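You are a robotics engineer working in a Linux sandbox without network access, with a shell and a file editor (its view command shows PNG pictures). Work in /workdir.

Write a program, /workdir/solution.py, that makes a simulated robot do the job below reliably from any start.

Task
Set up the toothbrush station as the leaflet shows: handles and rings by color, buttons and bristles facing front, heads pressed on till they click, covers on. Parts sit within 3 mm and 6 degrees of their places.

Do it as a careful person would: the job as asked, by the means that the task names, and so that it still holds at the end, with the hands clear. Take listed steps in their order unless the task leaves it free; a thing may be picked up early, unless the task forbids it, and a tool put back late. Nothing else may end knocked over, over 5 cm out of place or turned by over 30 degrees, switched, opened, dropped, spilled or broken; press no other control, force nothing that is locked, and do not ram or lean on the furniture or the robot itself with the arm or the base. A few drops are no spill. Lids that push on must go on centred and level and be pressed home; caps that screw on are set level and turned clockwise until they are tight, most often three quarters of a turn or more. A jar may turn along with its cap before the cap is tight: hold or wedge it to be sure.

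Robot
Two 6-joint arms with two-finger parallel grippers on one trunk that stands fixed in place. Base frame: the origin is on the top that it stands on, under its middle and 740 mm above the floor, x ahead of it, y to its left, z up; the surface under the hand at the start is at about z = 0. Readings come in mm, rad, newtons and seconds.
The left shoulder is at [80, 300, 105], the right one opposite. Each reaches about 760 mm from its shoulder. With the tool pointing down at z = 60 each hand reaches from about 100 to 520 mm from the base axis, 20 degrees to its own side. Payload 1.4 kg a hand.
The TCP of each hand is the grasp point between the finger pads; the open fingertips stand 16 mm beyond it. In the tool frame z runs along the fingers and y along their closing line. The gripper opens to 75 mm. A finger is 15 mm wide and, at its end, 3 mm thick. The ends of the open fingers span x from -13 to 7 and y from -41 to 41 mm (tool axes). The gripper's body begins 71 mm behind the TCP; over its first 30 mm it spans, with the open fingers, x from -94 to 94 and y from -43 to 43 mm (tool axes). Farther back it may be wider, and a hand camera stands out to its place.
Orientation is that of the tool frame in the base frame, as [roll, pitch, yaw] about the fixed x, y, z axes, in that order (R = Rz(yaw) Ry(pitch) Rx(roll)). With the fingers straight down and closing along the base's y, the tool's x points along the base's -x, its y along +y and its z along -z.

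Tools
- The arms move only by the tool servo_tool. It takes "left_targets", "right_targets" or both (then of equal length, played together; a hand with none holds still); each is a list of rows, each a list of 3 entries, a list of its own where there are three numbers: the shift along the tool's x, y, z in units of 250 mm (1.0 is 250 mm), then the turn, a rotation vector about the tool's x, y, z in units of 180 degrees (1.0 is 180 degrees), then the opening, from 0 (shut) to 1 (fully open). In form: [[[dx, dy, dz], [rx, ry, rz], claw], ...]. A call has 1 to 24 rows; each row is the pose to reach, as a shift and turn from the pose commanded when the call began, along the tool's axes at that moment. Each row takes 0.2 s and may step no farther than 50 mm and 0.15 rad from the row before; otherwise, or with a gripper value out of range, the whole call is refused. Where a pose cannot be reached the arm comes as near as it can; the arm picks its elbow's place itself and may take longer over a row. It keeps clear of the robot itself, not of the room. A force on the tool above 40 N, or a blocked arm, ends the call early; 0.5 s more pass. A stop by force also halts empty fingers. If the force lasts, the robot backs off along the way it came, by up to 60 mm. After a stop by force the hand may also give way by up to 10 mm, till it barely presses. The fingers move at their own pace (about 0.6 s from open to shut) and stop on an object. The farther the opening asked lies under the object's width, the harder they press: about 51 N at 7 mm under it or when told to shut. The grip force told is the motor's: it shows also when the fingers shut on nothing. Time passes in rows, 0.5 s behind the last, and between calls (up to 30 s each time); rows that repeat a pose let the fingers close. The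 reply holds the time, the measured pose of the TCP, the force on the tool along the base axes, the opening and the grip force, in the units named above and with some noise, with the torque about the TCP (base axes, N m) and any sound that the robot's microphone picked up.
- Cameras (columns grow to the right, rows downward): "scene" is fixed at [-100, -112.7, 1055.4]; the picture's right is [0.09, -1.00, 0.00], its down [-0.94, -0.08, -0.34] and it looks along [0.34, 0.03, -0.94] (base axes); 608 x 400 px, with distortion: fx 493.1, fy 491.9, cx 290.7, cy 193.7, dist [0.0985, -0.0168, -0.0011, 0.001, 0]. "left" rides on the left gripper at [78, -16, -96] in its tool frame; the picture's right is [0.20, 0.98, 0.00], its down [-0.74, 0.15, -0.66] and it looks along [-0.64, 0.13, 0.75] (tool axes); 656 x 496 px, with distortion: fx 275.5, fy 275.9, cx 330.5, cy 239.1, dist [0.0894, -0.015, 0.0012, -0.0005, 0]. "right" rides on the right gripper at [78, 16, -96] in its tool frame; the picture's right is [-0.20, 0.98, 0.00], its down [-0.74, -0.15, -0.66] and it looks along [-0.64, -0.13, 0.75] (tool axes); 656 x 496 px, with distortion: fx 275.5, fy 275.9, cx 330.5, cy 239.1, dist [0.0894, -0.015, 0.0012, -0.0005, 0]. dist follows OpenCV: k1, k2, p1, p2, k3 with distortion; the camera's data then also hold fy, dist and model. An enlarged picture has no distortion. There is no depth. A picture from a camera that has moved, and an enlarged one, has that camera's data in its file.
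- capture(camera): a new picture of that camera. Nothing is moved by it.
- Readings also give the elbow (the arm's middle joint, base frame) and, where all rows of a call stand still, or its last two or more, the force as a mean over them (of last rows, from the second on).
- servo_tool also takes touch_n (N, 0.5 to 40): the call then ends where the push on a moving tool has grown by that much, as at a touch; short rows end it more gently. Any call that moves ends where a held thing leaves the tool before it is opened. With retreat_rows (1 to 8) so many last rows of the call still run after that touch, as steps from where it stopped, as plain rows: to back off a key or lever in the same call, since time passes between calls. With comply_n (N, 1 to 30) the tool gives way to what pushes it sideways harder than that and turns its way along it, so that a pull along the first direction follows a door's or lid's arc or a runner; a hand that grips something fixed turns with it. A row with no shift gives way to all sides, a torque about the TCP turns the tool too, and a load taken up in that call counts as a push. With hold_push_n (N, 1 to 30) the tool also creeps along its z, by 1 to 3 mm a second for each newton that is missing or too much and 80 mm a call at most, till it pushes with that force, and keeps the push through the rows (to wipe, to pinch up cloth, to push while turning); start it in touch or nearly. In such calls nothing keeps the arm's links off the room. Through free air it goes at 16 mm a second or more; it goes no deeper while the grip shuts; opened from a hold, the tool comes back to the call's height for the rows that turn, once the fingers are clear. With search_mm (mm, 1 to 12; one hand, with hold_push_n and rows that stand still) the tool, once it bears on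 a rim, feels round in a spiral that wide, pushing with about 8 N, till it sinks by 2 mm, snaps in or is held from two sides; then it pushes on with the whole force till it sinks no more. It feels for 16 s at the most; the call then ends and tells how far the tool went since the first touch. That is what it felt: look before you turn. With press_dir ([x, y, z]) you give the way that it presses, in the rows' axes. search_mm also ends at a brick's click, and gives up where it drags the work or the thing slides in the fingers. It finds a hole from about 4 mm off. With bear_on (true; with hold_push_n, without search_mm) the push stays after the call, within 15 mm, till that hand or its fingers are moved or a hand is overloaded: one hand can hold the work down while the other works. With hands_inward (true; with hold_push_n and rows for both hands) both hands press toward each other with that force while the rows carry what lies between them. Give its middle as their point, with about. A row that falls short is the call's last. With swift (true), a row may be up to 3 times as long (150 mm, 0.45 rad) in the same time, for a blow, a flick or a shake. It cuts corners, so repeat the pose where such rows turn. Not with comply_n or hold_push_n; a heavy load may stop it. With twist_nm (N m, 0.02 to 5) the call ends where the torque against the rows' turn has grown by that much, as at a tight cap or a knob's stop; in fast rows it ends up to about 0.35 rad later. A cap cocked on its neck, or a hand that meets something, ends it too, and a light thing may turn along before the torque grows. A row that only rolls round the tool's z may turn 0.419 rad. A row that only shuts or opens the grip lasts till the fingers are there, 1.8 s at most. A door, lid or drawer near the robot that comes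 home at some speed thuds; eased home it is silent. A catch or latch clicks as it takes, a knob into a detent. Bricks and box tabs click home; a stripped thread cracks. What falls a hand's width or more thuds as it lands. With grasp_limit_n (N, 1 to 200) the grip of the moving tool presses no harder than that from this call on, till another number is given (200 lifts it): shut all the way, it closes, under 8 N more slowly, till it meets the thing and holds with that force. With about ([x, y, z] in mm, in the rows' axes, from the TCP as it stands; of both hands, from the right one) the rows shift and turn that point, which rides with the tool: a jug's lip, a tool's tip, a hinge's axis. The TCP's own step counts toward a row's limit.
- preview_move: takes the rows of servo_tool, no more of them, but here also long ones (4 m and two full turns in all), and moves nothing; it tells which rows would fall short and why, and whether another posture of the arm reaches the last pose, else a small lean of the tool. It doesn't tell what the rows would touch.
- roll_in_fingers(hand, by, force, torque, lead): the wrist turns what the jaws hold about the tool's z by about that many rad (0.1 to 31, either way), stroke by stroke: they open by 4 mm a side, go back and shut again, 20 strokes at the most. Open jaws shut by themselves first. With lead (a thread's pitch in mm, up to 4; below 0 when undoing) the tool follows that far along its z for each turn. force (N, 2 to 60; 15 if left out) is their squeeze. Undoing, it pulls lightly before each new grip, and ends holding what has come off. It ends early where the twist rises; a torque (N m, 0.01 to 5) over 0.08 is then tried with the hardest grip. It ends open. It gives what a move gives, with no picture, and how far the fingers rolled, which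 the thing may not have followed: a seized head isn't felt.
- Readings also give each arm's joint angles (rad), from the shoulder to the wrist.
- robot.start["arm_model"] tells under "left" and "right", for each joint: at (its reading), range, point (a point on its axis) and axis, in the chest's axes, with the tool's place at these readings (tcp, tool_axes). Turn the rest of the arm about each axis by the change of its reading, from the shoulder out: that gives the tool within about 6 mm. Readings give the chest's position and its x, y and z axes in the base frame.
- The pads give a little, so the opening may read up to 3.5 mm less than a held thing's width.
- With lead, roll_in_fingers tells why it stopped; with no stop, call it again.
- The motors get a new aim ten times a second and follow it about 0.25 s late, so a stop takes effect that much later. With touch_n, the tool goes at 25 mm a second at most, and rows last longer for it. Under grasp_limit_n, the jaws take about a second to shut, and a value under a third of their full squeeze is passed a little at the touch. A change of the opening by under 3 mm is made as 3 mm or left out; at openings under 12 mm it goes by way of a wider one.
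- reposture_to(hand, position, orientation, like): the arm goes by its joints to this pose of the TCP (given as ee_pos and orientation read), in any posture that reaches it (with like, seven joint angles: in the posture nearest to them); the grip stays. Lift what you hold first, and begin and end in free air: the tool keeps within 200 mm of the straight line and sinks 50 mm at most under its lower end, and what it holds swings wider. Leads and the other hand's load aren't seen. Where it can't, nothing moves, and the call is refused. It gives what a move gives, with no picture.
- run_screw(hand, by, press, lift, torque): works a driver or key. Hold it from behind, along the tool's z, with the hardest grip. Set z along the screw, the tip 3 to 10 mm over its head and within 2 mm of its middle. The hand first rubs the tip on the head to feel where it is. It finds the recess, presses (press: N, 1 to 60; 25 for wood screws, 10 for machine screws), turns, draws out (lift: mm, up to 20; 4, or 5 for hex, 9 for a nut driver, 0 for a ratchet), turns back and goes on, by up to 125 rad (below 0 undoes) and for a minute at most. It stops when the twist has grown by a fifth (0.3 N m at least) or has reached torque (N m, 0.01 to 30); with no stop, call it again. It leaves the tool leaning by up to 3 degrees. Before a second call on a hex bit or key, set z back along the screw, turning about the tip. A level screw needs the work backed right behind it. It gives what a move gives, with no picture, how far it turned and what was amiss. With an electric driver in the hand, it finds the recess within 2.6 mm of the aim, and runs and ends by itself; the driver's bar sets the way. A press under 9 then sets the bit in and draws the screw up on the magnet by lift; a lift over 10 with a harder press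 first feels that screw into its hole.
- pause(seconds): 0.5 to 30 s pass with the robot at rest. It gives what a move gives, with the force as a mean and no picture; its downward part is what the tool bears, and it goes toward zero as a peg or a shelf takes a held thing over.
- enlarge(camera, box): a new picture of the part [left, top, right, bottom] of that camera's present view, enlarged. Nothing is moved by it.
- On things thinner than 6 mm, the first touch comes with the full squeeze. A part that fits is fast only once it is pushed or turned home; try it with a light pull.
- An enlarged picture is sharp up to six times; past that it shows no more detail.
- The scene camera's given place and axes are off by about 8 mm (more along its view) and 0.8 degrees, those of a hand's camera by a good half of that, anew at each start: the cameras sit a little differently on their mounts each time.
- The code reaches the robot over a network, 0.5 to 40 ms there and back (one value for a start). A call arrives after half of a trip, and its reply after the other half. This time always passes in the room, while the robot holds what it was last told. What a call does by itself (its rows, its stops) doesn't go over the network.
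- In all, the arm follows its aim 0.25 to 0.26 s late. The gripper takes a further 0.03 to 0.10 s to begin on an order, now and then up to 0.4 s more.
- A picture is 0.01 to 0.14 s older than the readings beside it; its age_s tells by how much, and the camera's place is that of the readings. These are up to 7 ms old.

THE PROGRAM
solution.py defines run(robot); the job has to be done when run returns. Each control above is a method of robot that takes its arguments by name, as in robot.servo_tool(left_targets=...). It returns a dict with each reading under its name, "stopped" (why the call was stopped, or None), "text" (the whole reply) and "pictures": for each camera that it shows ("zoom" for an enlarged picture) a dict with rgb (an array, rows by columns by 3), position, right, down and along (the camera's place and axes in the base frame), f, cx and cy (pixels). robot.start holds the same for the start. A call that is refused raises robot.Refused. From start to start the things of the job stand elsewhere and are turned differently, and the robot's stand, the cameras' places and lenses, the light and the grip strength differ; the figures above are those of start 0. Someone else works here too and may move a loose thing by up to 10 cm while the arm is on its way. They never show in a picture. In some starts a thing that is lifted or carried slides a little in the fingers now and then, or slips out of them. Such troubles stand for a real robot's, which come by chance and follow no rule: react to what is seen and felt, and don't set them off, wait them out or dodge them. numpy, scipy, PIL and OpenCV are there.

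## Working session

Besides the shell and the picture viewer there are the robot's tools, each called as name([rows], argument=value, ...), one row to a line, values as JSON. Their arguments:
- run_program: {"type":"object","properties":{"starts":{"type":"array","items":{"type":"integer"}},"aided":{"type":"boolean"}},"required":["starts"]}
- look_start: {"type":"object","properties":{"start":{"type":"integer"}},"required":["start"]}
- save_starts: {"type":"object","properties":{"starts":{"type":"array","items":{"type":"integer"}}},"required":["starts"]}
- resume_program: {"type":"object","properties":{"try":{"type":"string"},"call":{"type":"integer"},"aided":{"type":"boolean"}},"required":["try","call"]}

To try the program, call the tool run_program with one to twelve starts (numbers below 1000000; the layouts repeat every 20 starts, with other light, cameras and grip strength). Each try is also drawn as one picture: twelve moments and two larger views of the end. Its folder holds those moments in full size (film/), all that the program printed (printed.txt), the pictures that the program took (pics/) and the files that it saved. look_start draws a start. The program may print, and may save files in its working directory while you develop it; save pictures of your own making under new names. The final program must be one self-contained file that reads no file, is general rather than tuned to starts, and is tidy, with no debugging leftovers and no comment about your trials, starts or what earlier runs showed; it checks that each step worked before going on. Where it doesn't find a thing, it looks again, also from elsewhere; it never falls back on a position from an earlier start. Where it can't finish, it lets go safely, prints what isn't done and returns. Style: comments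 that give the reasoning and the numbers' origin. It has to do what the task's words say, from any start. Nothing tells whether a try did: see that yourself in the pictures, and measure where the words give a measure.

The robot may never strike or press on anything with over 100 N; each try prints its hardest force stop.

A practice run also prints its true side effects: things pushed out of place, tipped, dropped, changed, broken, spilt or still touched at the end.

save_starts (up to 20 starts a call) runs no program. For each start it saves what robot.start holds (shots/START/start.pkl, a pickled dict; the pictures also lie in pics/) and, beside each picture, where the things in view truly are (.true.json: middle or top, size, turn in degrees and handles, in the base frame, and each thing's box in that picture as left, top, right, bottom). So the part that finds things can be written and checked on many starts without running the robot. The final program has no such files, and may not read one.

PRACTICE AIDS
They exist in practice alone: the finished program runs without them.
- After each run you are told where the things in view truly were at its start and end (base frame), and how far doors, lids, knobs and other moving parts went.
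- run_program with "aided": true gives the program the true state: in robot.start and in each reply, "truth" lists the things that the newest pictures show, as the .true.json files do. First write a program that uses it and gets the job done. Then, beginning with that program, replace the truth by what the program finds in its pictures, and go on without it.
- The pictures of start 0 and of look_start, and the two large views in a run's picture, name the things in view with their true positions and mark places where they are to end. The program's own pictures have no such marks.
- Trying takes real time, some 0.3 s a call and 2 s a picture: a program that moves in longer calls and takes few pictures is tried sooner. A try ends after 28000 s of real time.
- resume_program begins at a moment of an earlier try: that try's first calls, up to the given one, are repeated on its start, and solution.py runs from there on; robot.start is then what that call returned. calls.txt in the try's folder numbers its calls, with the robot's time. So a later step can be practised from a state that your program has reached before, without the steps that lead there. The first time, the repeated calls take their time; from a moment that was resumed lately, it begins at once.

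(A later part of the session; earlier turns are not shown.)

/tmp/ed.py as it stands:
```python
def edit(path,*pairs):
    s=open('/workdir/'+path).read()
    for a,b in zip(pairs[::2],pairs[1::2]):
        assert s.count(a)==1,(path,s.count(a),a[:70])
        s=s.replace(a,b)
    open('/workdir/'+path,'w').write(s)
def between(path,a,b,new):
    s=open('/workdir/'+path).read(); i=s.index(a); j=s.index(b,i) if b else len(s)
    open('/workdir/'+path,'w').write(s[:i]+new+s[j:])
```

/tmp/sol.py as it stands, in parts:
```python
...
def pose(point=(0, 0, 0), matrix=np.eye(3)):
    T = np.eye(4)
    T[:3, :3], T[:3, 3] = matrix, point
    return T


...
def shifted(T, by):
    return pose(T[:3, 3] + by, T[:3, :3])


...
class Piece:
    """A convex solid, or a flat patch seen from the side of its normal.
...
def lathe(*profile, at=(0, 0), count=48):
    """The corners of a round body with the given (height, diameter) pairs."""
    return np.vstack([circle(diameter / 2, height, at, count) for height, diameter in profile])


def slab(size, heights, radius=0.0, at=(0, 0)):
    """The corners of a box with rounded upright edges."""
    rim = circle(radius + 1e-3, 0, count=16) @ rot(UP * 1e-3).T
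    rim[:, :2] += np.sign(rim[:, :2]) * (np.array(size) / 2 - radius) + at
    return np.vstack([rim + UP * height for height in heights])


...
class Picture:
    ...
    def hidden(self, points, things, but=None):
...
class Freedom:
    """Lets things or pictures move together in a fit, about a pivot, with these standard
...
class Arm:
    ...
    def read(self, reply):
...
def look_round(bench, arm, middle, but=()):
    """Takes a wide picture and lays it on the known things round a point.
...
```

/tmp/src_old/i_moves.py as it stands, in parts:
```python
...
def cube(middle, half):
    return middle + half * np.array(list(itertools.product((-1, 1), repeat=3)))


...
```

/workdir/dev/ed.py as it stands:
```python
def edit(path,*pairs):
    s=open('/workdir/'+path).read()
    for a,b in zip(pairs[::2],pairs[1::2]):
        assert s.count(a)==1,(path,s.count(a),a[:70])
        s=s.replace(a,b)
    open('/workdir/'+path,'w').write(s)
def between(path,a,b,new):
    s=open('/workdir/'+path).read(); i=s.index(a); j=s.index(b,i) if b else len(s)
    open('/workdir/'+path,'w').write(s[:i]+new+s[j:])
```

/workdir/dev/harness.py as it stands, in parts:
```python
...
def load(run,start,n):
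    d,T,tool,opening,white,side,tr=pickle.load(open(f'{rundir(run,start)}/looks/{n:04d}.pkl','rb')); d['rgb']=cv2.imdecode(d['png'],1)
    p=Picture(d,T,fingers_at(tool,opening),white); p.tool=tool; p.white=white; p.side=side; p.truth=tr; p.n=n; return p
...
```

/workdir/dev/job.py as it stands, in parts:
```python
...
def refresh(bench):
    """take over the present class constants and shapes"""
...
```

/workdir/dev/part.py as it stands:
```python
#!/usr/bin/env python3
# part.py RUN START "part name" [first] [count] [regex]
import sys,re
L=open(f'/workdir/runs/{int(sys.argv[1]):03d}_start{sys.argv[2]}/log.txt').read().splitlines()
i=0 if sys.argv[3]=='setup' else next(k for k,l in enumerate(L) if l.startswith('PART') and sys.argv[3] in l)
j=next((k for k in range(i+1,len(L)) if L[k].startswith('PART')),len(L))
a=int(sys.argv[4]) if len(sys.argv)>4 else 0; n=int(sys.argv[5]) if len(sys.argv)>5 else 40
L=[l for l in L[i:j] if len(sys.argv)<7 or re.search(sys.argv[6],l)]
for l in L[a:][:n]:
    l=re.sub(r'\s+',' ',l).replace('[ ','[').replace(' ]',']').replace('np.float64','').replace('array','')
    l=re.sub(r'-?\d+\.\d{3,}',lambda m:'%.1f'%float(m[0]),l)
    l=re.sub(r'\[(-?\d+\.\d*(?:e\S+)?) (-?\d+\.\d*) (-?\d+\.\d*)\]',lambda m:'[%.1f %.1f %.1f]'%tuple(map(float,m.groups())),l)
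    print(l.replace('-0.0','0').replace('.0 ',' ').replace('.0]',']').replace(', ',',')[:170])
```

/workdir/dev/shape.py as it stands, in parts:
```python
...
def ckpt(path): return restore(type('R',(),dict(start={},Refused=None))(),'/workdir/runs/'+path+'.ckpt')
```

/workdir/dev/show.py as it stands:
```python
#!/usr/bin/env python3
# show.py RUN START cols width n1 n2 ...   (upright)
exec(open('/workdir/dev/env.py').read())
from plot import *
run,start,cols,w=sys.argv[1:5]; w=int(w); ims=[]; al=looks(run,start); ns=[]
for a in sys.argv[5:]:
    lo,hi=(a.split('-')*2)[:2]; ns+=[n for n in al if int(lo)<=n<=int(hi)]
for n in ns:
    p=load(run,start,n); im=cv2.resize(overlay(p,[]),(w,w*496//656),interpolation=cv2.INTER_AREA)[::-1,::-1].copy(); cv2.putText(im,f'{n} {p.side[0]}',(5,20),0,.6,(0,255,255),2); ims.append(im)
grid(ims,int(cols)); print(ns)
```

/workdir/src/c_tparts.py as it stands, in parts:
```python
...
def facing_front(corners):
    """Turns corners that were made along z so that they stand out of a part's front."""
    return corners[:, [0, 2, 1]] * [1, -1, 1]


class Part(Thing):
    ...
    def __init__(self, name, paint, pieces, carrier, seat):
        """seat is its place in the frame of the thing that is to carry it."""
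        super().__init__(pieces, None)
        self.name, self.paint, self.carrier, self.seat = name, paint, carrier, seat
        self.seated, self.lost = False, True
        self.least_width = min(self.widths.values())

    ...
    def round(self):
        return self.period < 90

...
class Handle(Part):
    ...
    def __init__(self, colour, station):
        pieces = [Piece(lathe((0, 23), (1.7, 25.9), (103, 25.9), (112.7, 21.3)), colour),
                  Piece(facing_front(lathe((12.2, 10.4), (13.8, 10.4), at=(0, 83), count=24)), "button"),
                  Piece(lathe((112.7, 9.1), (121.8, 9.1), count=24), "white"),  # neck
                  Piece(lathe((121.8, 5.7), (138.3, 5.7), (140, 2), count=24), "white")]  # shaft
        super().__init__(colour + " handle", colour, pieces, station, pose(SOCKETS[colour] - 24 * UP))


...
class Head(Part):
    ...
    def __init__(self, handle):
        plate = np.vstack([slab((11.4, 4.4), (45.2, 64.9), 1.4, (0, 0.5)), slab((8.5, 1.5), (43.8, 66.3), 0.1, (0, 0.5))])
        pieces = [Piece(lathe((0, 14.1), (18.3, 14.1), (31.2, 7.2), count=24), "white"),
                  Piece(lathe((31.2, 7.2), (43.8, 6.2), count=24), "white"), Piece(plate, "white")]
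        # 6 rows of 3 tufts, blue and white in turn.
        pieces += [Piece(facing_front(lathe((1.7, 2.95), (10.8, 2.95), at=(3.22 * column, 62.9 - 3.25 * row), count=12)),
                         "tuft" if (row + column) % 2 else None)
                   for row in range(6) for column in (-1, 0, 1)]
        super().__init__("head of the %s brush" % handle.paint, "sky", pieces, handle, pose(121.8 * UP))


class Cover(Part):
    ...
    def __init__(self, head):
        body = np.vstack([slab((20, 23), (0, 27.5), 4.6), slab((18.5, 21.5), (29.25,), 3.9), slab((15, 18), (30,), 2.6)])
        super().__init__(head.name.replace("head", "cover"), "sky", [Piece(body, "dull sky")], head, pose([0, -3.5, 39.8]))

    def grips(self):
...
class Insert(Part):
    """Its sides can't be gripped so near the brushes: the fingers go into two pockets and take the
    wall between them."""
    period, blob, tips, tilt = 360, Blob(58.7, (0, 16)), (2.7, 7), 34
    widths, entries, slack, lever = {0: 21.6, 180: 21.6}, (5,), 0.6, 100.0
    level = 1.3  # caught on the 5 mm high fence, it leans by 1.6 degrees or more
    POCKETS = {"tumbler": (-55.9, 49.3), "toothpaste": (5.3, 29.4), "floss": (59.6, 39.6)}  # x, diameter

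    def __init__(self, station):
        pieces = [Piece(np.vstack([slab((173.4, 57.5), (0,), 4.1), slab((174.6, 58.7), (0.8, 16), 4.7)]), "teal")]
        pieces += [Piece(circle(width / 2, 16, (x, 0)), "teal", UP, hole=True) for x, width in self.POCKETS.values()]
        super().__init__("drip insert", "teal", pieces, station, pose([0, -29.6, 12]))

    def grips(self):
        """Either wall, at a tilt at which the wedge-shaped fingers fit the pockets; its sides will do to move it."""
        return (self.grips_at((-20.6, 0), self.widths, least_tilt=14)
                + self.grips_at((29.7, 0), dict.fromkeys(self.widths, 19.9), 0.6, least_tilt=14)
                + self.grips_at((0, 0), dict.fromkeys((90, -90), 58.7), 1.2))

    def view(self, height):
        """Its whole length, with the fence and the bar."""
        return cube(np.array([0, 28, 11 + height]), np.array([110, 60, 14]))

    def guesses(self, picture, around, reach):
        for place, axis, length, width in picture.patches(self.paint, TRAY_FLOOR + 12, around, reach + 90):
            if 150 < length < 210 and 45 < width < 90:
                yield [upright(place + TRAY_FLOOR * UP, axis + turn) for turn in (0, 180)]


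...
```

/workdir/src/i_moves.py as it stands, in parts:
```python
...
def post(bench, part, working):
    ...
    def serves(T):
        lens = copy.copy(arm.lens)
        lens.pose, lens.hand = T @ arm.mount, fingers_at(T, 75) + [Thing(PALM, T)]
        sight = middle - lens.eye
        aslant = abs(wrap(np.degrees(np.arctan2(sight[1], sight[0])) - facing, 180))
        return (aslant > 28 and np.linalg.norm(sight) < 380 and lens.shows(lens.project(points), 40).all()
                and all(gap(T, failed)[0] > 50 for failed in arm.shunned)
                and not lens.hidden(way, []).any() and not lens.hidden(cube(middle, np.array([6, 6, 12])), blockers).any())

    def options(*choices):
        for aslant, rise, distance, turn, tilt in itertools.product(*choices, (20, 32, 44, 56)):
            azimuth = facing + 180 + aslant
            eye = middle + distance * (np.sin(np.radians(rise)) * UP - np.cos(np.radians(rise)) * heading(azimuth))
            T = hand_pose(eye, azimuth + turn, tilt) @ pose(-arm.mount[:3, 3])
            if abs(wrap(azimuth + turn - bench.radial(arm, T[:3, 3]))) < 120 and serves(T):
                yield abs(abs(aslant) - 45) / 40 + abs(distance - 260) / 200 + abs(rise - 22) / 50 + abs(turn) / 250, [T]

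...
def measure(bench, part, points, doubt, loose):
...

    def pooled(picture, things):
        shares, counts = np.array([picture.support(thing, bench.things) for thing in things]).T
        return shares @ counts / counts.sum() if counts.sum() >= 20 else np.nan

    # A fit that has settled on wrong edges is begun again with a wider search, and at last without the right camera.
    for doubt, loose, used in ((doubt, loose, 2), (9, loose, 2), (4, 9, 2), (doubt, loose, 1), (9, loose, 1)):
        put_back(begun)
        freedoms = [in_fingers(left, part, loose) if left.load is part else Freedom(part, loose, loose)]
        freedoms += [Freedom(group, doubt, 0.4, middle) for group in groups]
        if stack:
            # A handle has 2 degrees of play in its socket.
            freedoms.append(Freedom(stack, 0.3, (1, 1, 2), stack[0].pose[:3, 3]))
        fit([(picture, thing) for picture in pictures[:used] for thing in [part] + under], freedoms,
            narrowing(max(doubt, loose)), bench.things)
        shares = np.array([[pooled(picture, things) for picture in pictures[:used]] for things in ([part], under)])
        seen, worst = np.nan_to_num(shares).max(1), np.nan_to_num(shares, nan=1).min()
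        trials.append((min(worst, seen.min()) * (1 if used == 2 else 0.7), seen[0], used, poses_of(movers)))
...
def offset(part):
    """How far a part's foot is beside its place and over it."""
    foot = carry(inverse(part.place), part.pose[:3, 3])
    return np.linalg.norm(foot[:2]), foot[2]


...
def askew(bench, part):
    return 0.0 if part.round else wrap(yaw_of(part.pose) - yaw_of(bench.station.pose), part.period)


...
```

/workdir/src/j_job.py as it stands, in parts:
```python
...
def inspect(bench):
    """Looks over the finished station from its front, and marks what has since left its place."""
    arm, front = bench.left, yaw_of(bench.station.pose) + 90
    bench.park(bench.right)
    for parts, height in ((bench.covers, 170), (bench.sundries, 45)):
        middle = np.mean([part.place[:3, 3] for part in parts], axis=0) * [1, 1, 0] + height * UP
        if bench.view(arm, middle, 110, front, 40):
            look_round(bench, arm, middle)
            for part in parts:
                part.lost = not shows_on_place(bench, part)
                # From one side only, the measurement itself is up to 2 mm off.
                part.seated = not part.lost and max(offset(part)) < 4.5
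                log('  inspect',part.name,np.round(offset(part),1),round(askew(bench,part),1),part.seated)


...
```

```bash
cd /workdir; python3 dev/part.py 32 9 floss 0 200 | cut -c1-150 | tail -28;  python3 dev/show.py 32 9 2 656 1651 1652 1655 1656; grep -n "def best" -A32 src/e_space.py
```

```text
 measure [-0.4 -4.1 9.8] [-9.2 -0.1 1.5] moved [-1.9 0.4 -0.3] [0.9 0.2 0] [-0.1 0.2 2] [0 0 0] [[0.89,0.8],[0.82,0.98]] 1591
 measure [2.1 -4.1 12.4] [-0.4 -0.2 -0.7] moved [0 0 -0.2] [-0.2 0.5 0.4] [0.6 0.1 1.6] [0 0 -0.1] [[0.88,0.57],[0.76,0.76]] 1597
 measure [2 -3 13.2] [-0.2 -0.2 0.4] moved [0 0 0] [-0.1 0.5 -0.1] [0.4 1 0.9] [0 -0.1 0] [[0.9,0.62],[0.82,0.82]] 1602
 measure [1.6 -2.5 13.5] [0.1 0.6 0.9] moved [0 0 0] [-0.1 0.7 0.3] [0.7 1.1 0.9] [0 -0.1 0] [[0.9,0.69],[0.83,0.88]] 1607
 thread 11.5 0.5 0 [0.1 11.4] [-0.4 1.8 0.9]
 measure [0.9 0 12.3] [0.5 1.2 1.9] moved [0 0 -0.4] [-0.6 0.7 0.8] [-0.5 0.4 1.3] [0 0 -0.1] [[0.87,0.73],[0.77,0.84]] 1610
 thread 11.5 0.5 0 [0.6 12.2] [-1.1 1.2 2.5]
 measure [0.8 -0.1 12.4] [0.4 1.7 1.8] moved [0 0 0] [-0.2 0.3 0.3] [0 0.2 0.6] [0 0 0] [[0.83,0.77],[0.84,0.75]] 1613
 measure [0.3 -2.5 12.7] [0 -0.3 0] moved [0 0 -0.1] [0.6 0.2 -0.4] [0.8 0.1 0.3] [-0.1 0 0] [[0.85,0.65],[0.74,0.88]] 1618
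 measure [1.3 -1.4 14.6] [0.5 -0.1 -0.8] moved [0.1 0 -0.1] [-0.1 -0.5 0.1] [0.7 0.6 0.1] [0 0 0] [[0.93,0.69],[0.77,0.83]] 1623
 thread 11.5 1.3 0 [0.6 11.4] [-0.9 -0.4 1.2]
 measure [0.8 -0.2 11.9] [0.4 0 -0.6] moved [0 -0.1 -0.2] [-0.2 0.1 0.4] [0.2 0.3 0.4] [0 0 0] [[0.88,0.69],[0.81,0.87]] 1626
 thread 11.5 1.3 0 [0.6 12.] [-2.7 1.9 0.3]
 measure [0.8 -0.2 11.9] [0.5 0.2 -0.4] moved [0 0 0] [-0.2 0.3 0.1] [0.2 0.3 0.3] [0 0 0] [[0.86,0.73],[0.79,0.88]] 1629
 measure [0.8 0.1 13.3] [0.6 0.3 -0.3] moved [0 0 0] [0.4 0 -0.1] [0.1 -0.3 0.3] [0 0 0] [[0.86,0.76],[0.78,0.84]] 1633
 thread 11.5 0.5 1.2 [1. 12.] [-0.7 1.5 2]
 measure [1 -0.1 12] [0.6 0.1 -0.2] moved [-0.1 0 0] [-0.1 0.3 0] [0.2 0.3 0.2] [0 0 0] [[0.8,0.71],[0.81,0.81]] 1636
 thread 11.5 0.5 1.2 [1.2 11.9] [-2.2 2.7 1.6]
 measure [1 -0.1 12.1] [0.6 0.1 0.1] moved [0 0 0] [0.2 0.1 0.2] [0.2 0.2 0.2] [0 0 0] [[0.84,0.72],[0.84,0.8]] 1639
 measure [-1.1 -1.8 14.7] [-0.3 0.5 0.6] moved [0.1 0 -0.1] [0.2 0.6 0.2] [-0.1 -0.5 0.4] [0 0 0] [[0.94,0.61],[0.84,0.82]] 1644
 thread 11.5 0.5 -1.2 [2.4 4.3] [0 0.7 0.3]
 press 5 [-0.7 -3.5 0.5] [1.1 0.4 5.8] 36.6 False
 measure [0.3 -1.6 0.8] [-1.2 -0.8 -0.8] moved [-1.4 0.3 2.4] [-1.6 -0.1 -0.2] [0.2 -0.4 -1.1] [0.1 0 0.1] [[0.94,0.71],[0.74,0.81]] 1650
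 askew 0.0
 measure [0 -0.7 0.6] [-0.8 0.5 -0.8] moved [0.6 -0.4 -0.3] [0.2 -1 0.5] [0.2 0 0.3] [0 0 0] [[0.83,0.91],[0.56,0.85]] 1655
DONE floss None
 TRUTH [('station',263,-51,18,-178,0),('pot',201,-26,33,44,0)]
CHECKPOINT p19 call 1656 clock None {'servo_tool': (954,3913),'capture': (100,171),'enlarge': (602,928)} cpu 283
[1651, 1655, 1656]
109:    def best(self, options, opening, least=4.0):
110-        """Of (cost, poses) or (cost, poses, note) options, the one whose poses are the easiest to reach
111-        and the clearest, or None if none keeps least mm clear."""
112-        winner, top = None, -np.inf
113-        for cost, poses, *note in sorted(options, key=lambda option: option[0]):
114-            if 2 - cost <= top:
115-                break
116-            comfort, clear = 1.0, 18.0
117-            for T in poses:
118-                q, mark = self.comfortable(T)
119-                comfort = min(comfort, mark)
120-                clear = min(clear, self.clearance(q, opening)) if mark > 0 else 0
121-                if clear < least or comfort + clear / 18 - cost <= top:
122-                    break
123-            else:
124-                top = comfort + clear / 18 - cost
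125-                winner = Choice(top, poses, note[0] if note else None)
126-        return winner
127-
128-    def ways_out(self, q):
129-        """Motor angles with the hand higher than at q, leaning or drawn in where it has to be."""
130-        T = self.arm.links(q)[0]
131-        azimuth, tilt = attitude_of(T)
132-        inward = unit((self.arm.chain.base - T[:3, 3]) * [1, 1, 0])
133-        ways = []
134-        for lift in (45, 100, 160, 220):
135-            for pull, lean in ((0, 0), (0, 12), (40, 0), (40, 12), (80, 12), (80, 25), (130, 25), (-40, 25), (-60, 40)):
136-                point = T[:3, 3] + lift * UP + pull * inward
137-                q, mark = self.comfortable(hand_pose(point, azimuth, min(tilt + lean, 50)))
138-                if mark > 0 and point[2] < 340 and self.own_gap(q) > 0:
139-                    ways.append(q)
140-                    break
141-        return ways
```

```bash
cd /workdir; cat > dev/fin.py <<'E'
# fin.py RUN: last known truth of everything against the station (aided runs)
import sys,glob,pickle,numpy as np
wrap=lambda a,p:(a+p/2)%p-p/2
X={'blue':-96,'pink':-32,'green':32,'orange':96}
for d in sorted(glob.glob(f'/workdir/runs/{int(sys.argv[1]):03d}_*'),key=lambda d:int(d.split('start')[1])):
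    last={}
    for f in sorted(glob.glob(d+'/looks/*.pkl'))[-60:]:
        for t in pickle.load(open(f,'rb'))[-1] or []:
            last[t['name'],round(t['centre'][0]/30),round(t['centre'][1]/30),round(t['centre'][2]/10)]=t
            if 'station' in t['name']: S=t
    a=np.radians(S['yaw']); R=np.array([[np.cos(a),-np.sin(a)],[np.sin(a),np.cos(a)]]); out={}
    for t in last.values():
        p=(np.array(t['centre'][:2])-S['centre'][:2])@R; n=t['name']; z=t['centre'][2]; dy=t['yaw']-S['yaw']
        k=int(np.clip(round((p[0]+96)/64),0,3)); x=-96+64*k
        for key,goal,Z,per in (('handle',(x,38),82,360),('ring',(x,38),129,0),('cover',(x,34.5),188,180),('head',(x,35),167,360),('insert',(0,-29.6),20,360),('tumbler',(-55.9,-29.6),52,0),('paste',(5.3,-29.6),59,180),('floss',(59.6,-29.6),33,0)):
            if key in n and abs(z-Z)<6 and np.linalg.norm(p-goal)<12: out[key,k]=(np.linalg.norm(p-goal),wrap(dy,per) if per else 0,t['tilt'],z-Z)
    print(d.split('_')[-1],' '.join(key+':'+','.join('%.0f/%+d/%d'%v[:3]+('%+d'%v[3] if v[3] else '') for kk,v in sorted(out.items()) if kk[0]==key) for key in ('handle','cover','insert','tumbler','paste','floss')))
E
python3 dev/fin.py 32
```

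```text
start0 handle:1/-3/0,1/-1/0,1/+0/0,1/-1/0 cover:1/+0/0,1/+0/0,0/+0/0,2/-1/0 insert:2/+0/0 tumbler:2/+0/0 paste:1/+1/0 floss:1/+0/0
start2 handle: cover: insert: tumbler: paste: floss:
start5 handle:1/+1/0,1/-1/0,1/-2/0,1/+1/0 cover:1/+0/0,1/+0/0,1/+0/0 insert:2/+0/0 tumbler:1/+0/0 paste:1/-1/0 floss:1/+0/0
start6 handle:1/+0/0,1/-1/0,0/-2/0,0/-2/0 cover:0/+0/0,1/+1/0,1/-1/0 insert:2/+0/0 tumbler:3/+0/0 paste:2/+3/0 floss:2/+0/0
start9 handle:1/-2/0,0/-2/0,1/-1/0,1/-1/0 cover:1/+3/0,1/+0/0,2/-2/0 insert:2/+0/0 tumbler:2/+0/0 paste:3/+5/0 floss:3/+0/0
start11 handle:1/-2/0,1/-1/0,1/+0/0,0/+0/0 cover: insert: tumbler: paste: floss:
start14 handle:0/-1/0,0/+0/0,0/-1/0,1/+0/0 cover:1/-1/0,2/+1/0,2/-1/0 insert:1/+0/0 tumbler:3/+0/0 paste:3/+1/0 floss:2/+0/0
start15 handle:0/-1/0,1/+0/0,0/-1/0,0/+0/0 cover:1/+1/0,1/+0/0,2/+0/0,1/+0/0 insert:1/+0/0 tumbler:3/+0/0 paste:2/+2/0 floss:2/+0/0
start16 handle:1/-2/0,1/-1/0,1/+0/0,0/+1/0 cover:2/+0/0,2/+0/0,0/-2/0 insert:2/+0/0 tumbler:3/+0/0 paste:3/-1/0 floss:4/+0/0
start17 handle:0/-1/0,1/+0/0,0/-1/0,0/+0/0 cover:1/-1/0,1/+1/0,0/-1/0 insert:2/+0/0 tumbler:1/+0/0 paste:3/+0/0 floss:2/+0/0
start18 handle:1/+2/0,1/-2/0,2/+2/0,0/+0/0 cover:1/+1/0,1/+0/0,1/+0/0 insert:0/+0/0 tumbler:2/+0/0 paste:1/+4/0 floss:1/+0/0
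start19 handle:1/+3/0,1/+0/0,1/-1/0,1/-1/0 cover:0/+0/0,1/-1/0,1/+0/0 insert:1/+0/0+1 tumbler:2/+0/0+1 paste:1/+2/0+1 floss:1/+0/0+1
```

```bash
cd /workdir; for s in 0 5 6 14 15 16 17 18 19; do echo "== $s"; python3 dev/part.py 32 $s toothpaste 0 200 'askew|TRUTH|measure' | tail -4 | cut -c1-130 | sed 's/moved.*\[\[/[[/'; grep "inspect tooth" runs/032_start$s/log.txt;  done
```

```text
== 0
 measure [0.8 -1.8 -0.5] [0 -0.6 -0.1] [[0.92,0.73],[0.78,0.72]] 1104
 askew 0.5
 measure [0.5 -1.3 -1] [-0.5 -0.9 0.5] [[0.91,0.72],[0.81,0.69]] 11
 TRUTH [('station',204,-15,18,-179,0),('insert',205,14,20,-179,0),('toothpaste',198,14,59,1,0)]
  inspect toothpaste [ 2.9 -0.3] 0.6 True
== 5
 measure [0.5 -2 -0.7] [-1 -0.8 -1.1] [[0.95,0.6],[0.81,0.87]] 1189
 askew -1.0
 measure [0.5 -0.9 -0.9] [-0.3 -0.7 -0.9] [[0.93,0.7],[0.86,0.94]] 1194
 TRUTH [('station',215,29,18,178,0),('insert',216,57,20,178,0),('toothpaste',210,58,59,177,0)]
  inspect toothpaste [ 2.9 -0.3] -0.4 True
== 6
 measure [1.5 -0.8 -0.7] [0.1 0.4 0.2] [[0.86,0.73],[0.71,0.95]] 13
 askew 0.8
 measure [0.8 0.1 -1.1] [0.1 -1 0.4] [[0.93,0.83],[0.89,0.72]] 1371
 TRUTH [('station',221,30,18,177,0),('insert',221,60,20,177,0),('toothpaste',215,60,59,179,0)]
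  inspect toothpaste [ 1.9 -0.5] 0.4 True
== 14
 measure [1.8 -1.2 -0.7] [0.6 -0.3 0.5] [[0.91,0.83],[0.79,0.86]] 1023
 askew 0.2
 measure [1.2 -0.7 -1] [0.2 -0.3 0.7] [[0.94,0.86],[0.79,0.88]] 1028
 TRUTH [('station',226,-24,18,-178,0),('insert',224,5,20,-178,0),('toothpaste',217,6,59,3,0)]
  inspect toothpaste [ 2.7 -0.1] 0.2 True
== 15
 measure [1.4 -1.1 -0.8] [0.6 -0.8 -0.1] [[0.92,0.81],[0.74,0.61]] 1236
 askew 0.2
 measure [1.1 -0.5 -1.3] [0 -0.6 0] [[0.92,0.83],[0.92,0.69]] 1241
 TRUTH [('station',293,-25,18,-177,0),('insert',291,5,20,-177,0),('toothpaste',284,5,59,4,0)]
  inspect toothpaste [ 3.  -0.4] -0.3 True
== 16
 measure [0.9 -1.3 -0.7] [0.3 -0.4 0] [[0.92,0.79],[0.85,0.88]] 1066
 askew 0.1
 measure [0.8 -0.7 -1.3] [-0.1 -1.1 -0.2] [[0.9,0.78],[0.82,0.83]] 107
 TRUTH [('station',217,-18,18,180,0),('insert',216,11,20,180,0),('toothpaste',209,11,59,179,0)]
  inspect toothpaste [ 3.1 -0.4] -0.1 True
== 17
 measure [1.2 -1.2 0.3] [-0.9 -0.7 -1.1] [[0.91],[0.72]] 1154
 askew -1.3
 measure [1.2 0.4 -1] [0.1 -0.8 -1.2] [[0.94],[0.87]] 1158
 TRUTH [('station',222,-17,18,-180,0),('insert',221,13,20,-180,0),('toothpaste',214,12,59,180,0)]
  inspect toothpaste [2.4 0.1] -1.1 True
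== 18
 measure [1.7 -1.4 -0.6] [0.9 0 0.8] [[0.93,0.71],[0.78,0.96]] 1042
 askew 0.8
 measure [1.1 -0.7 -1] [-0.1 -1 2.2] [[0.92,0.69],[0.86,0.93]] 1047
 TRUTH [('station',220,-8,18,178,0),('insert',221,22,20,178,0),('toothpaste',215,23,59,-178,0)]
  inspect toothpaste [ 3.  -0.1] 1.9 True
== 19
 measure [1.6 -0.9 -0.6] [2.2 0 1] [[0.93,0.79],[0.79,0.88]] 1118
 askew 0.6
 measure [1.2 -0.6 -0.9] [0.9 -0.6 -2.1] [[0.91,0.7],[0.81,0.87]] 1123
 TRUTH [('station',223,-25,18,-179,0),('insert',223,5,21,-179,0),('toothpaste',216,5,60,-179,0)]
  inspect toothpaste [ 2.3 -0.5] -1.8 True
```

```bash
cd /workdir; cat > /tmp/e.py <<'E'
exec(open('/workdir/dev/ed.py').read())
edit('src/c_tparts.py','''        body = np.vstack([slab((20, 23), (0, 27.5), 4.6), slab((18.5, 21.5), (29.25,), 3.9), slab((15, 18), (30,), 2.6)])
        super().__init__(head.name.replace("head", "cover"), "sky", [Piece(body, "dull sky")], head, pose([0, -3.5, 39.8]))
''','''        body = Piece(np.vstack([slab((20.15, 23), (0, 27.5), 4.7), slab((18.6, 21.5), (29.3,), 4),
                                slab((15.1, 18), (30.1,), 2.6)]), "dull sky")
        super().__init__(head.name.replace("head", "cover"), "sky", [body], head, pose([0, -3.5, 39.8]))
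''','''        plate = np.vstack([slab((11.4, 4.4), (45.2, 64.9), 1.4, (0, 0.5)), slab((8.5, 1.5), (43.8, 66.3), 0.1, (0, 0.5))])
''','''        plate = np.vstack([slab((11.4, 4.4), (45.2, 64.9), 1.4, (0, 0.5)),
                           slab((8.5, 1.5), (43.8, 66.3), 0.1, (0, 0.5))])
''','''        pieces += [Piece(facing_front(lathe((1.7, 2.95), (10.8, 2.95), at=(3.22 * column, 62.9 - 3.25 * row), count=12)),
                         "tuft" if (row + column) % 2 else None)
                   for row in range(6) for column in (-1, 0, 1)]
''','''        for row, column in itertools.product(range(6), (-1, 0, 1)):
            tuft = lathe((1.7, 2.95), (10.8, 2.95), at=(3.22 * column, 62.9 - 3.25 * row), count=12)
            pieces.append(Piece(facing_front(tuft), "tuft" if (row + column) % 2 else None))
''','''(5,), 0.6, 100.0
''','''(5,), 0.6, 100.0
    pushes = (6, 11)  # it may sit tight in its fence
''')
edit('src/i_moves.py','''if left.load is part else Freedom(part, loose, loose)]''','''if left.load is part
                    else Freedom(part, loose, (loose, loose, 2 * loose))]''',
'''                and not lens.hidden(way, []).any() and not lens.hidden(cube(middle, np.array([6, 6, 12])), blockers).any())''',
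'''                and not lens.hidden(way, []).any()
                and not lens.hidden(cube(middle, np.array([6, 6, 12])), blockers).any())''',
'''                yield abs(abs(aslant) - 45) / 40 + abs(distance - 260) / 200 + abs(rise - 22) / 50 + abs(turn) / 250, [T]''',
'''                yield np.abs([abs(aslant) - 45, distance - 260, rise - 22, turn]) @ [0.025, 0.005, 0.02, 0.004], [T]''')
edit('src/j_job.py','''    for parts, height in ((bench.covers, 170), (bench.sundries, 45)):
''','''    # The toothpaste's turn shows only from aslant.
    for parts, height, aslant, tilt in ((bench.covers, 170, 0, 40), (bench.sundries, 45, 30, 25)):
''','''110, front, 40):''','''110, front + aslant, tilt):''',
'''                # From one side only, the measurement itself is up to 2 mm off.
                part.seated = not part.lost and max(offset(part)) < 4.5
''','''                # From one side only, the measurement itself is up to 2 mm off.
                part.seated = not part.lost and max(offset(part)) < 4.5 and abs(askew(bench, part)) < 5
''')
E
python3 /tmp/e.py; grep -n "for azimuth in range(-60, 91, 25)" -B3 -A3 src/e_space.py; grep -n "return (trial for trial" -B8 -A1 src/*.py | cut -c1-170; cat solution.py
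```

```text
143-    def hubs(self):
144-        """Motor angles with the hand high over the table, all round the arm's front."""
145-        poses = [hand_pose(self.arm.chain.base + reach * heading(azimuth) + height * UP, azimuth, tilt)
146:                 for azimuth in range(-60, 91, 25) for reach, height, tilt in ((240, 210, 12), (300, 300, 45), (420, 260, 36))]
147-        return [q for q, mark in map(self.comfortable, poses) if mark > 0]
148-
149-    def scattered(self, q, count):
src/e_space.py-145-        poses = [hand_pose(self.arm.chain.base + reach * heading(azimuth) + height * UP, azimuth, tilt)
src/e_space.py-146-                 for azimuth in range(-60, 91, 25) for reach, height, tilt in ((240, 210, 12), (300, 300, 45), (420, 260, 36))]
src/e_space.py-147-        return [q for q, mark in map(self.comfortable, poses) if mark > 0]
src/e_space.py-148-
src/e_space.py-149-    def scattered(self, q, count):
src/e_space.py-150-        """Motor angles at random round q, to get out of a corner that no simple lift leaves."""
src/e_space.py-151-        trials = q + np.random.default_rng(0).normal(size=(8 * count, 6)) * [0.3, 0.2, 0.25, 0.25, 0.3, 0.3]
src/e_space.py-152-        low, high = self.arm.chain.limits.T
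src/e_space.py:153:        return (trial for trial in trials if (trial > low + 0.05).all() and (trial < high - 0.05).all() and trial[2] > 0.5)
src/e_space.py-154-
exec(open('/workdir/dev/env.py').read())
@guarded
def run(robot): full(robot)
```

```bash
cd /workdir; cat > /tmp/e.py <<'E'
exec(open('/workdir/dev/ed.py').read())
edit('src/e_space.py','''                 for azimuth in range(-60, 91, 25) for reach, height, tilt in ((240, 210, 12), (300, 300, 45), (420, 260, 36))]''',
'''                 for azimuth in range(-60, 91, 25)
                 for reach, height, tilt in ((240, 210, 12), (300, 300, 45), (420, 260, 36))]''',
'''        return (trial for trial in trials if (trial > low + 0.05).all() and (trial < high - 0.05).all() and trial[2] > 0.5)''',
'''        return trials[((trials > low + 0.05) & (trials < high - 0.05)).all(1) & (trials[:, 2] > 0.5)]''')
E
python3 /tmp/e.py; grep -n "scattered" src/*.py; python3 dev/build.py /tmp/sol.py; cat dev/dry.py | head -60; cat > /tmp/t.py <<'E'
exec(open('/workdir/dev/env.py').read())
# look_round on a stored picture, shifted by 18 mm
b=ckpt('032_start0/p3'); refresh(b); L=open('runs/032_start0/log.txt').read().split('PART blue ring')[1].splitlines()
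n=[int(l.split()[-1]) for l in L if l.startswith('  round')][0]; print([l for l in L if l.startswith('  round')][0])
def log(*a): print(*a)
for sh in ([0,0,0],[14,-14,0],[-20,5,0]):
    p=load(32,0,n); p.pose=shifted(p.pose,np.array(sh,float))
    for h in p.hand: h.pose=shifted(h.pose,np.array(sh,float))
    b.left.look=lambda: p; t=time.time()
    look_round(b,b.left,b.rings[0].pose[:3,3]); print(time.time()-t)
E
python3 /tmp/t.py
```

```text
src/e_space.py:150:    def scattered(self, q, count):
src/e_space.py:178:                nodes += itertools.islice((q for q in self.scattered(end, extra) if clear(q, wanted)), extra)
2398 lines; too long: []
unused globals []
# geometry-only dry run from a setup checkpoint: dry.py ckpt[:seed] ...   (seed>0 shuffles loose parts like "someone else")
exec(open('/workdir/dev/env.py').read())
import re
LOG=[]
def log(*a): LOG.append(' '.join(map(str,a)))
def checkpoint(*a): pass
def report(*a): pass
def _send(self,*a,**k): return None
def _set(self,q):
    self.q=self.motors=np.array(q); self.posted=False
    if self.load is not None: self.load.pose=self.tool@self.hold
def _follow(self,path,**k):
    if self.load is None: self.opening=self.claw*75
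    fine=len(path)>0 and sys._getframe(1).f_code.co_name=='move'
    ign=[] if not fine or CUR[0] is None else B.touching(CUR[0])
    sp=B.space(self,ign); line=[self.q]+list(path); g=[sp.clearance(a+(b-a)*t,self.opening) for a,b in zip(line,line[1:]) for t in (.5,1)]
    if min(g)<(-1 if fine else 3): NOTE.append(f"{self.side[0]} {sys._getframe(2).f_code.co_name}<{sys._getframe(3).f_code.co_name} gap {min(g):.0f}")
    _set(self,path[-1])
def _nudge(self,goal,point=None,learn=True): _set(self,self.joints_for(goal,self.q)[0])
def _grip(self,opening,**k):
    self.claw=opening/75
    if opening: self.load=None; self.opening=min(75,opening)
    else: self.opening=sys._getframe(1).f_locals['grip'].width-1
Arm.follow=_follow; Arm.nudge=_nudge; Arm.grip=_grip; Arm.relax=lambda s:None
Arm.press=lambda s,goal,f,p:(_nudge(s,hand_for(s,0)),setattr(s,'snapped',s.load.snaps))
def examine(*a): return 0.9
def look_round(*a): return None
def check_neighbours(*a): pass
def measure(b,part,*a):
    if b.left.load is not part: part.pose=part.place
    return .9,.9
def watch(bench,part,working):
    if not post(bench,part,working):
        NOTE.append('no post')
        if os.environ.get('V'):
            import pickle as P
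            class Pk(P.Pickler):
                def persistent_id(s,o): return ('cls',o.__name__) if isinstance(o,type) and globals().get(o.__name__) is o else None
            spy=bench.left.robot
            for a in bench.arms: a.robot=None
            Pk(open(f'/workdir/runs/nopost_{name[-1]}.ckpt','wb')).dump((0,bench))
            for a in bench.arms: a.robot=spy
    return True
def search(bench,part,standard): part.lost=False; NOTE.append('search')
_travel=Bench.travel
def blockers(sp,q,op):
    g=sp.gaps(q,op); i=g.argmin(); return round(g[i],1),(sp.middles[i].round() if i<len(sp.solids) else ['own','camera','table'][i-len(sp.solids)])
def travel(self,arm,goal,opening=None,yielding=False):
    try: _travel(self,arm,goal,opening,yielding)
    except Trouble:
        sp=self.space(arm); q,m=sp.comfortable(goal)
        if os.environ.get('V'): print('  NOWAY',arm.side,sys._getframe(1).f_code.co_name,arm.load and arm.load.name,'from',arm.tool[:3,3],np.round(attitude_of(arm.tool)),arm.q,blockers(sp,arm.q,arm.opening),'to',goal[:3,3],np.round(attitude_of(goal)),q,m,blockers(sp,q,arm.opening),'other',self.other(arm).tool[:3,3])
        raise
Bench.travel=travel
_grasp=grasp
def grasp(bench,arm,part,grip,standard):
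    try: _grasp(bench,arm,part,grip,standard)
    except Trouble as e:
        if os.environ.get('V') and 'side' in str(e):
            sp=bench.space(arm,[part])
  round 9 of 9 [4.69 1.17 1.88] [-0.16  0.08 -0.36] [4.69 1.17 1.88] 1.2 254
  round 9 of 9 [4.64 1.14 1.92] [-0.16  0.12 -0.36] [] 1.2 254
0.5015349388122559
  round 0 of 9 [-2.01  0.57 -4.03] [-0.28  0.33 -0.13] [] 0 254
  round 0 of 9 [ 9.27  1.42 -5.26] [-0.38  1.2  -1.12] [] 0 254
  round 6 of 9 [-6.54 14.22  0.45] [-0.43 -0.05 -0.58] [] 2.6 254
1.3914024829864502
  round 0 of 10 [ 0.77 -4.86  0.43] [-1.27  0.16 -0.07] [] 0 254
  round 3 of 10 [17.31 -6.16  3.86] [-0.07 -0.69  0.12] [] 6.2 254
  round 0 of 10 [ 15.03  11.79 -13.51] [-0.94  0.76 -1.22] [] 0 254
  round 0 of 10 [-16.12   4.69   9.22] [-0.83 -0.05  0.06] [] 0 254
  round 0 of 10 [-14.96  -2.61   8.81] [-0.47 -0.13 -0.49] [] 0 254
  round 0 of 10 [ 3.05 -9.33 -7.95] [-0.99 -0.    0.57] [] 0 254
  round 0 of 10 [ 7.82 -7.28 -5.64] [-0.63  0.62  0.19] [] 0 254
3.0570363998413086
```

```bash
cd /workdir; rm -f log.txt; cp -r src bak/src_run033; df -h . | tail -1; du -sh runs
```

```text
/dev/vda        252G   23G   59G  28% /
22G	runs
```

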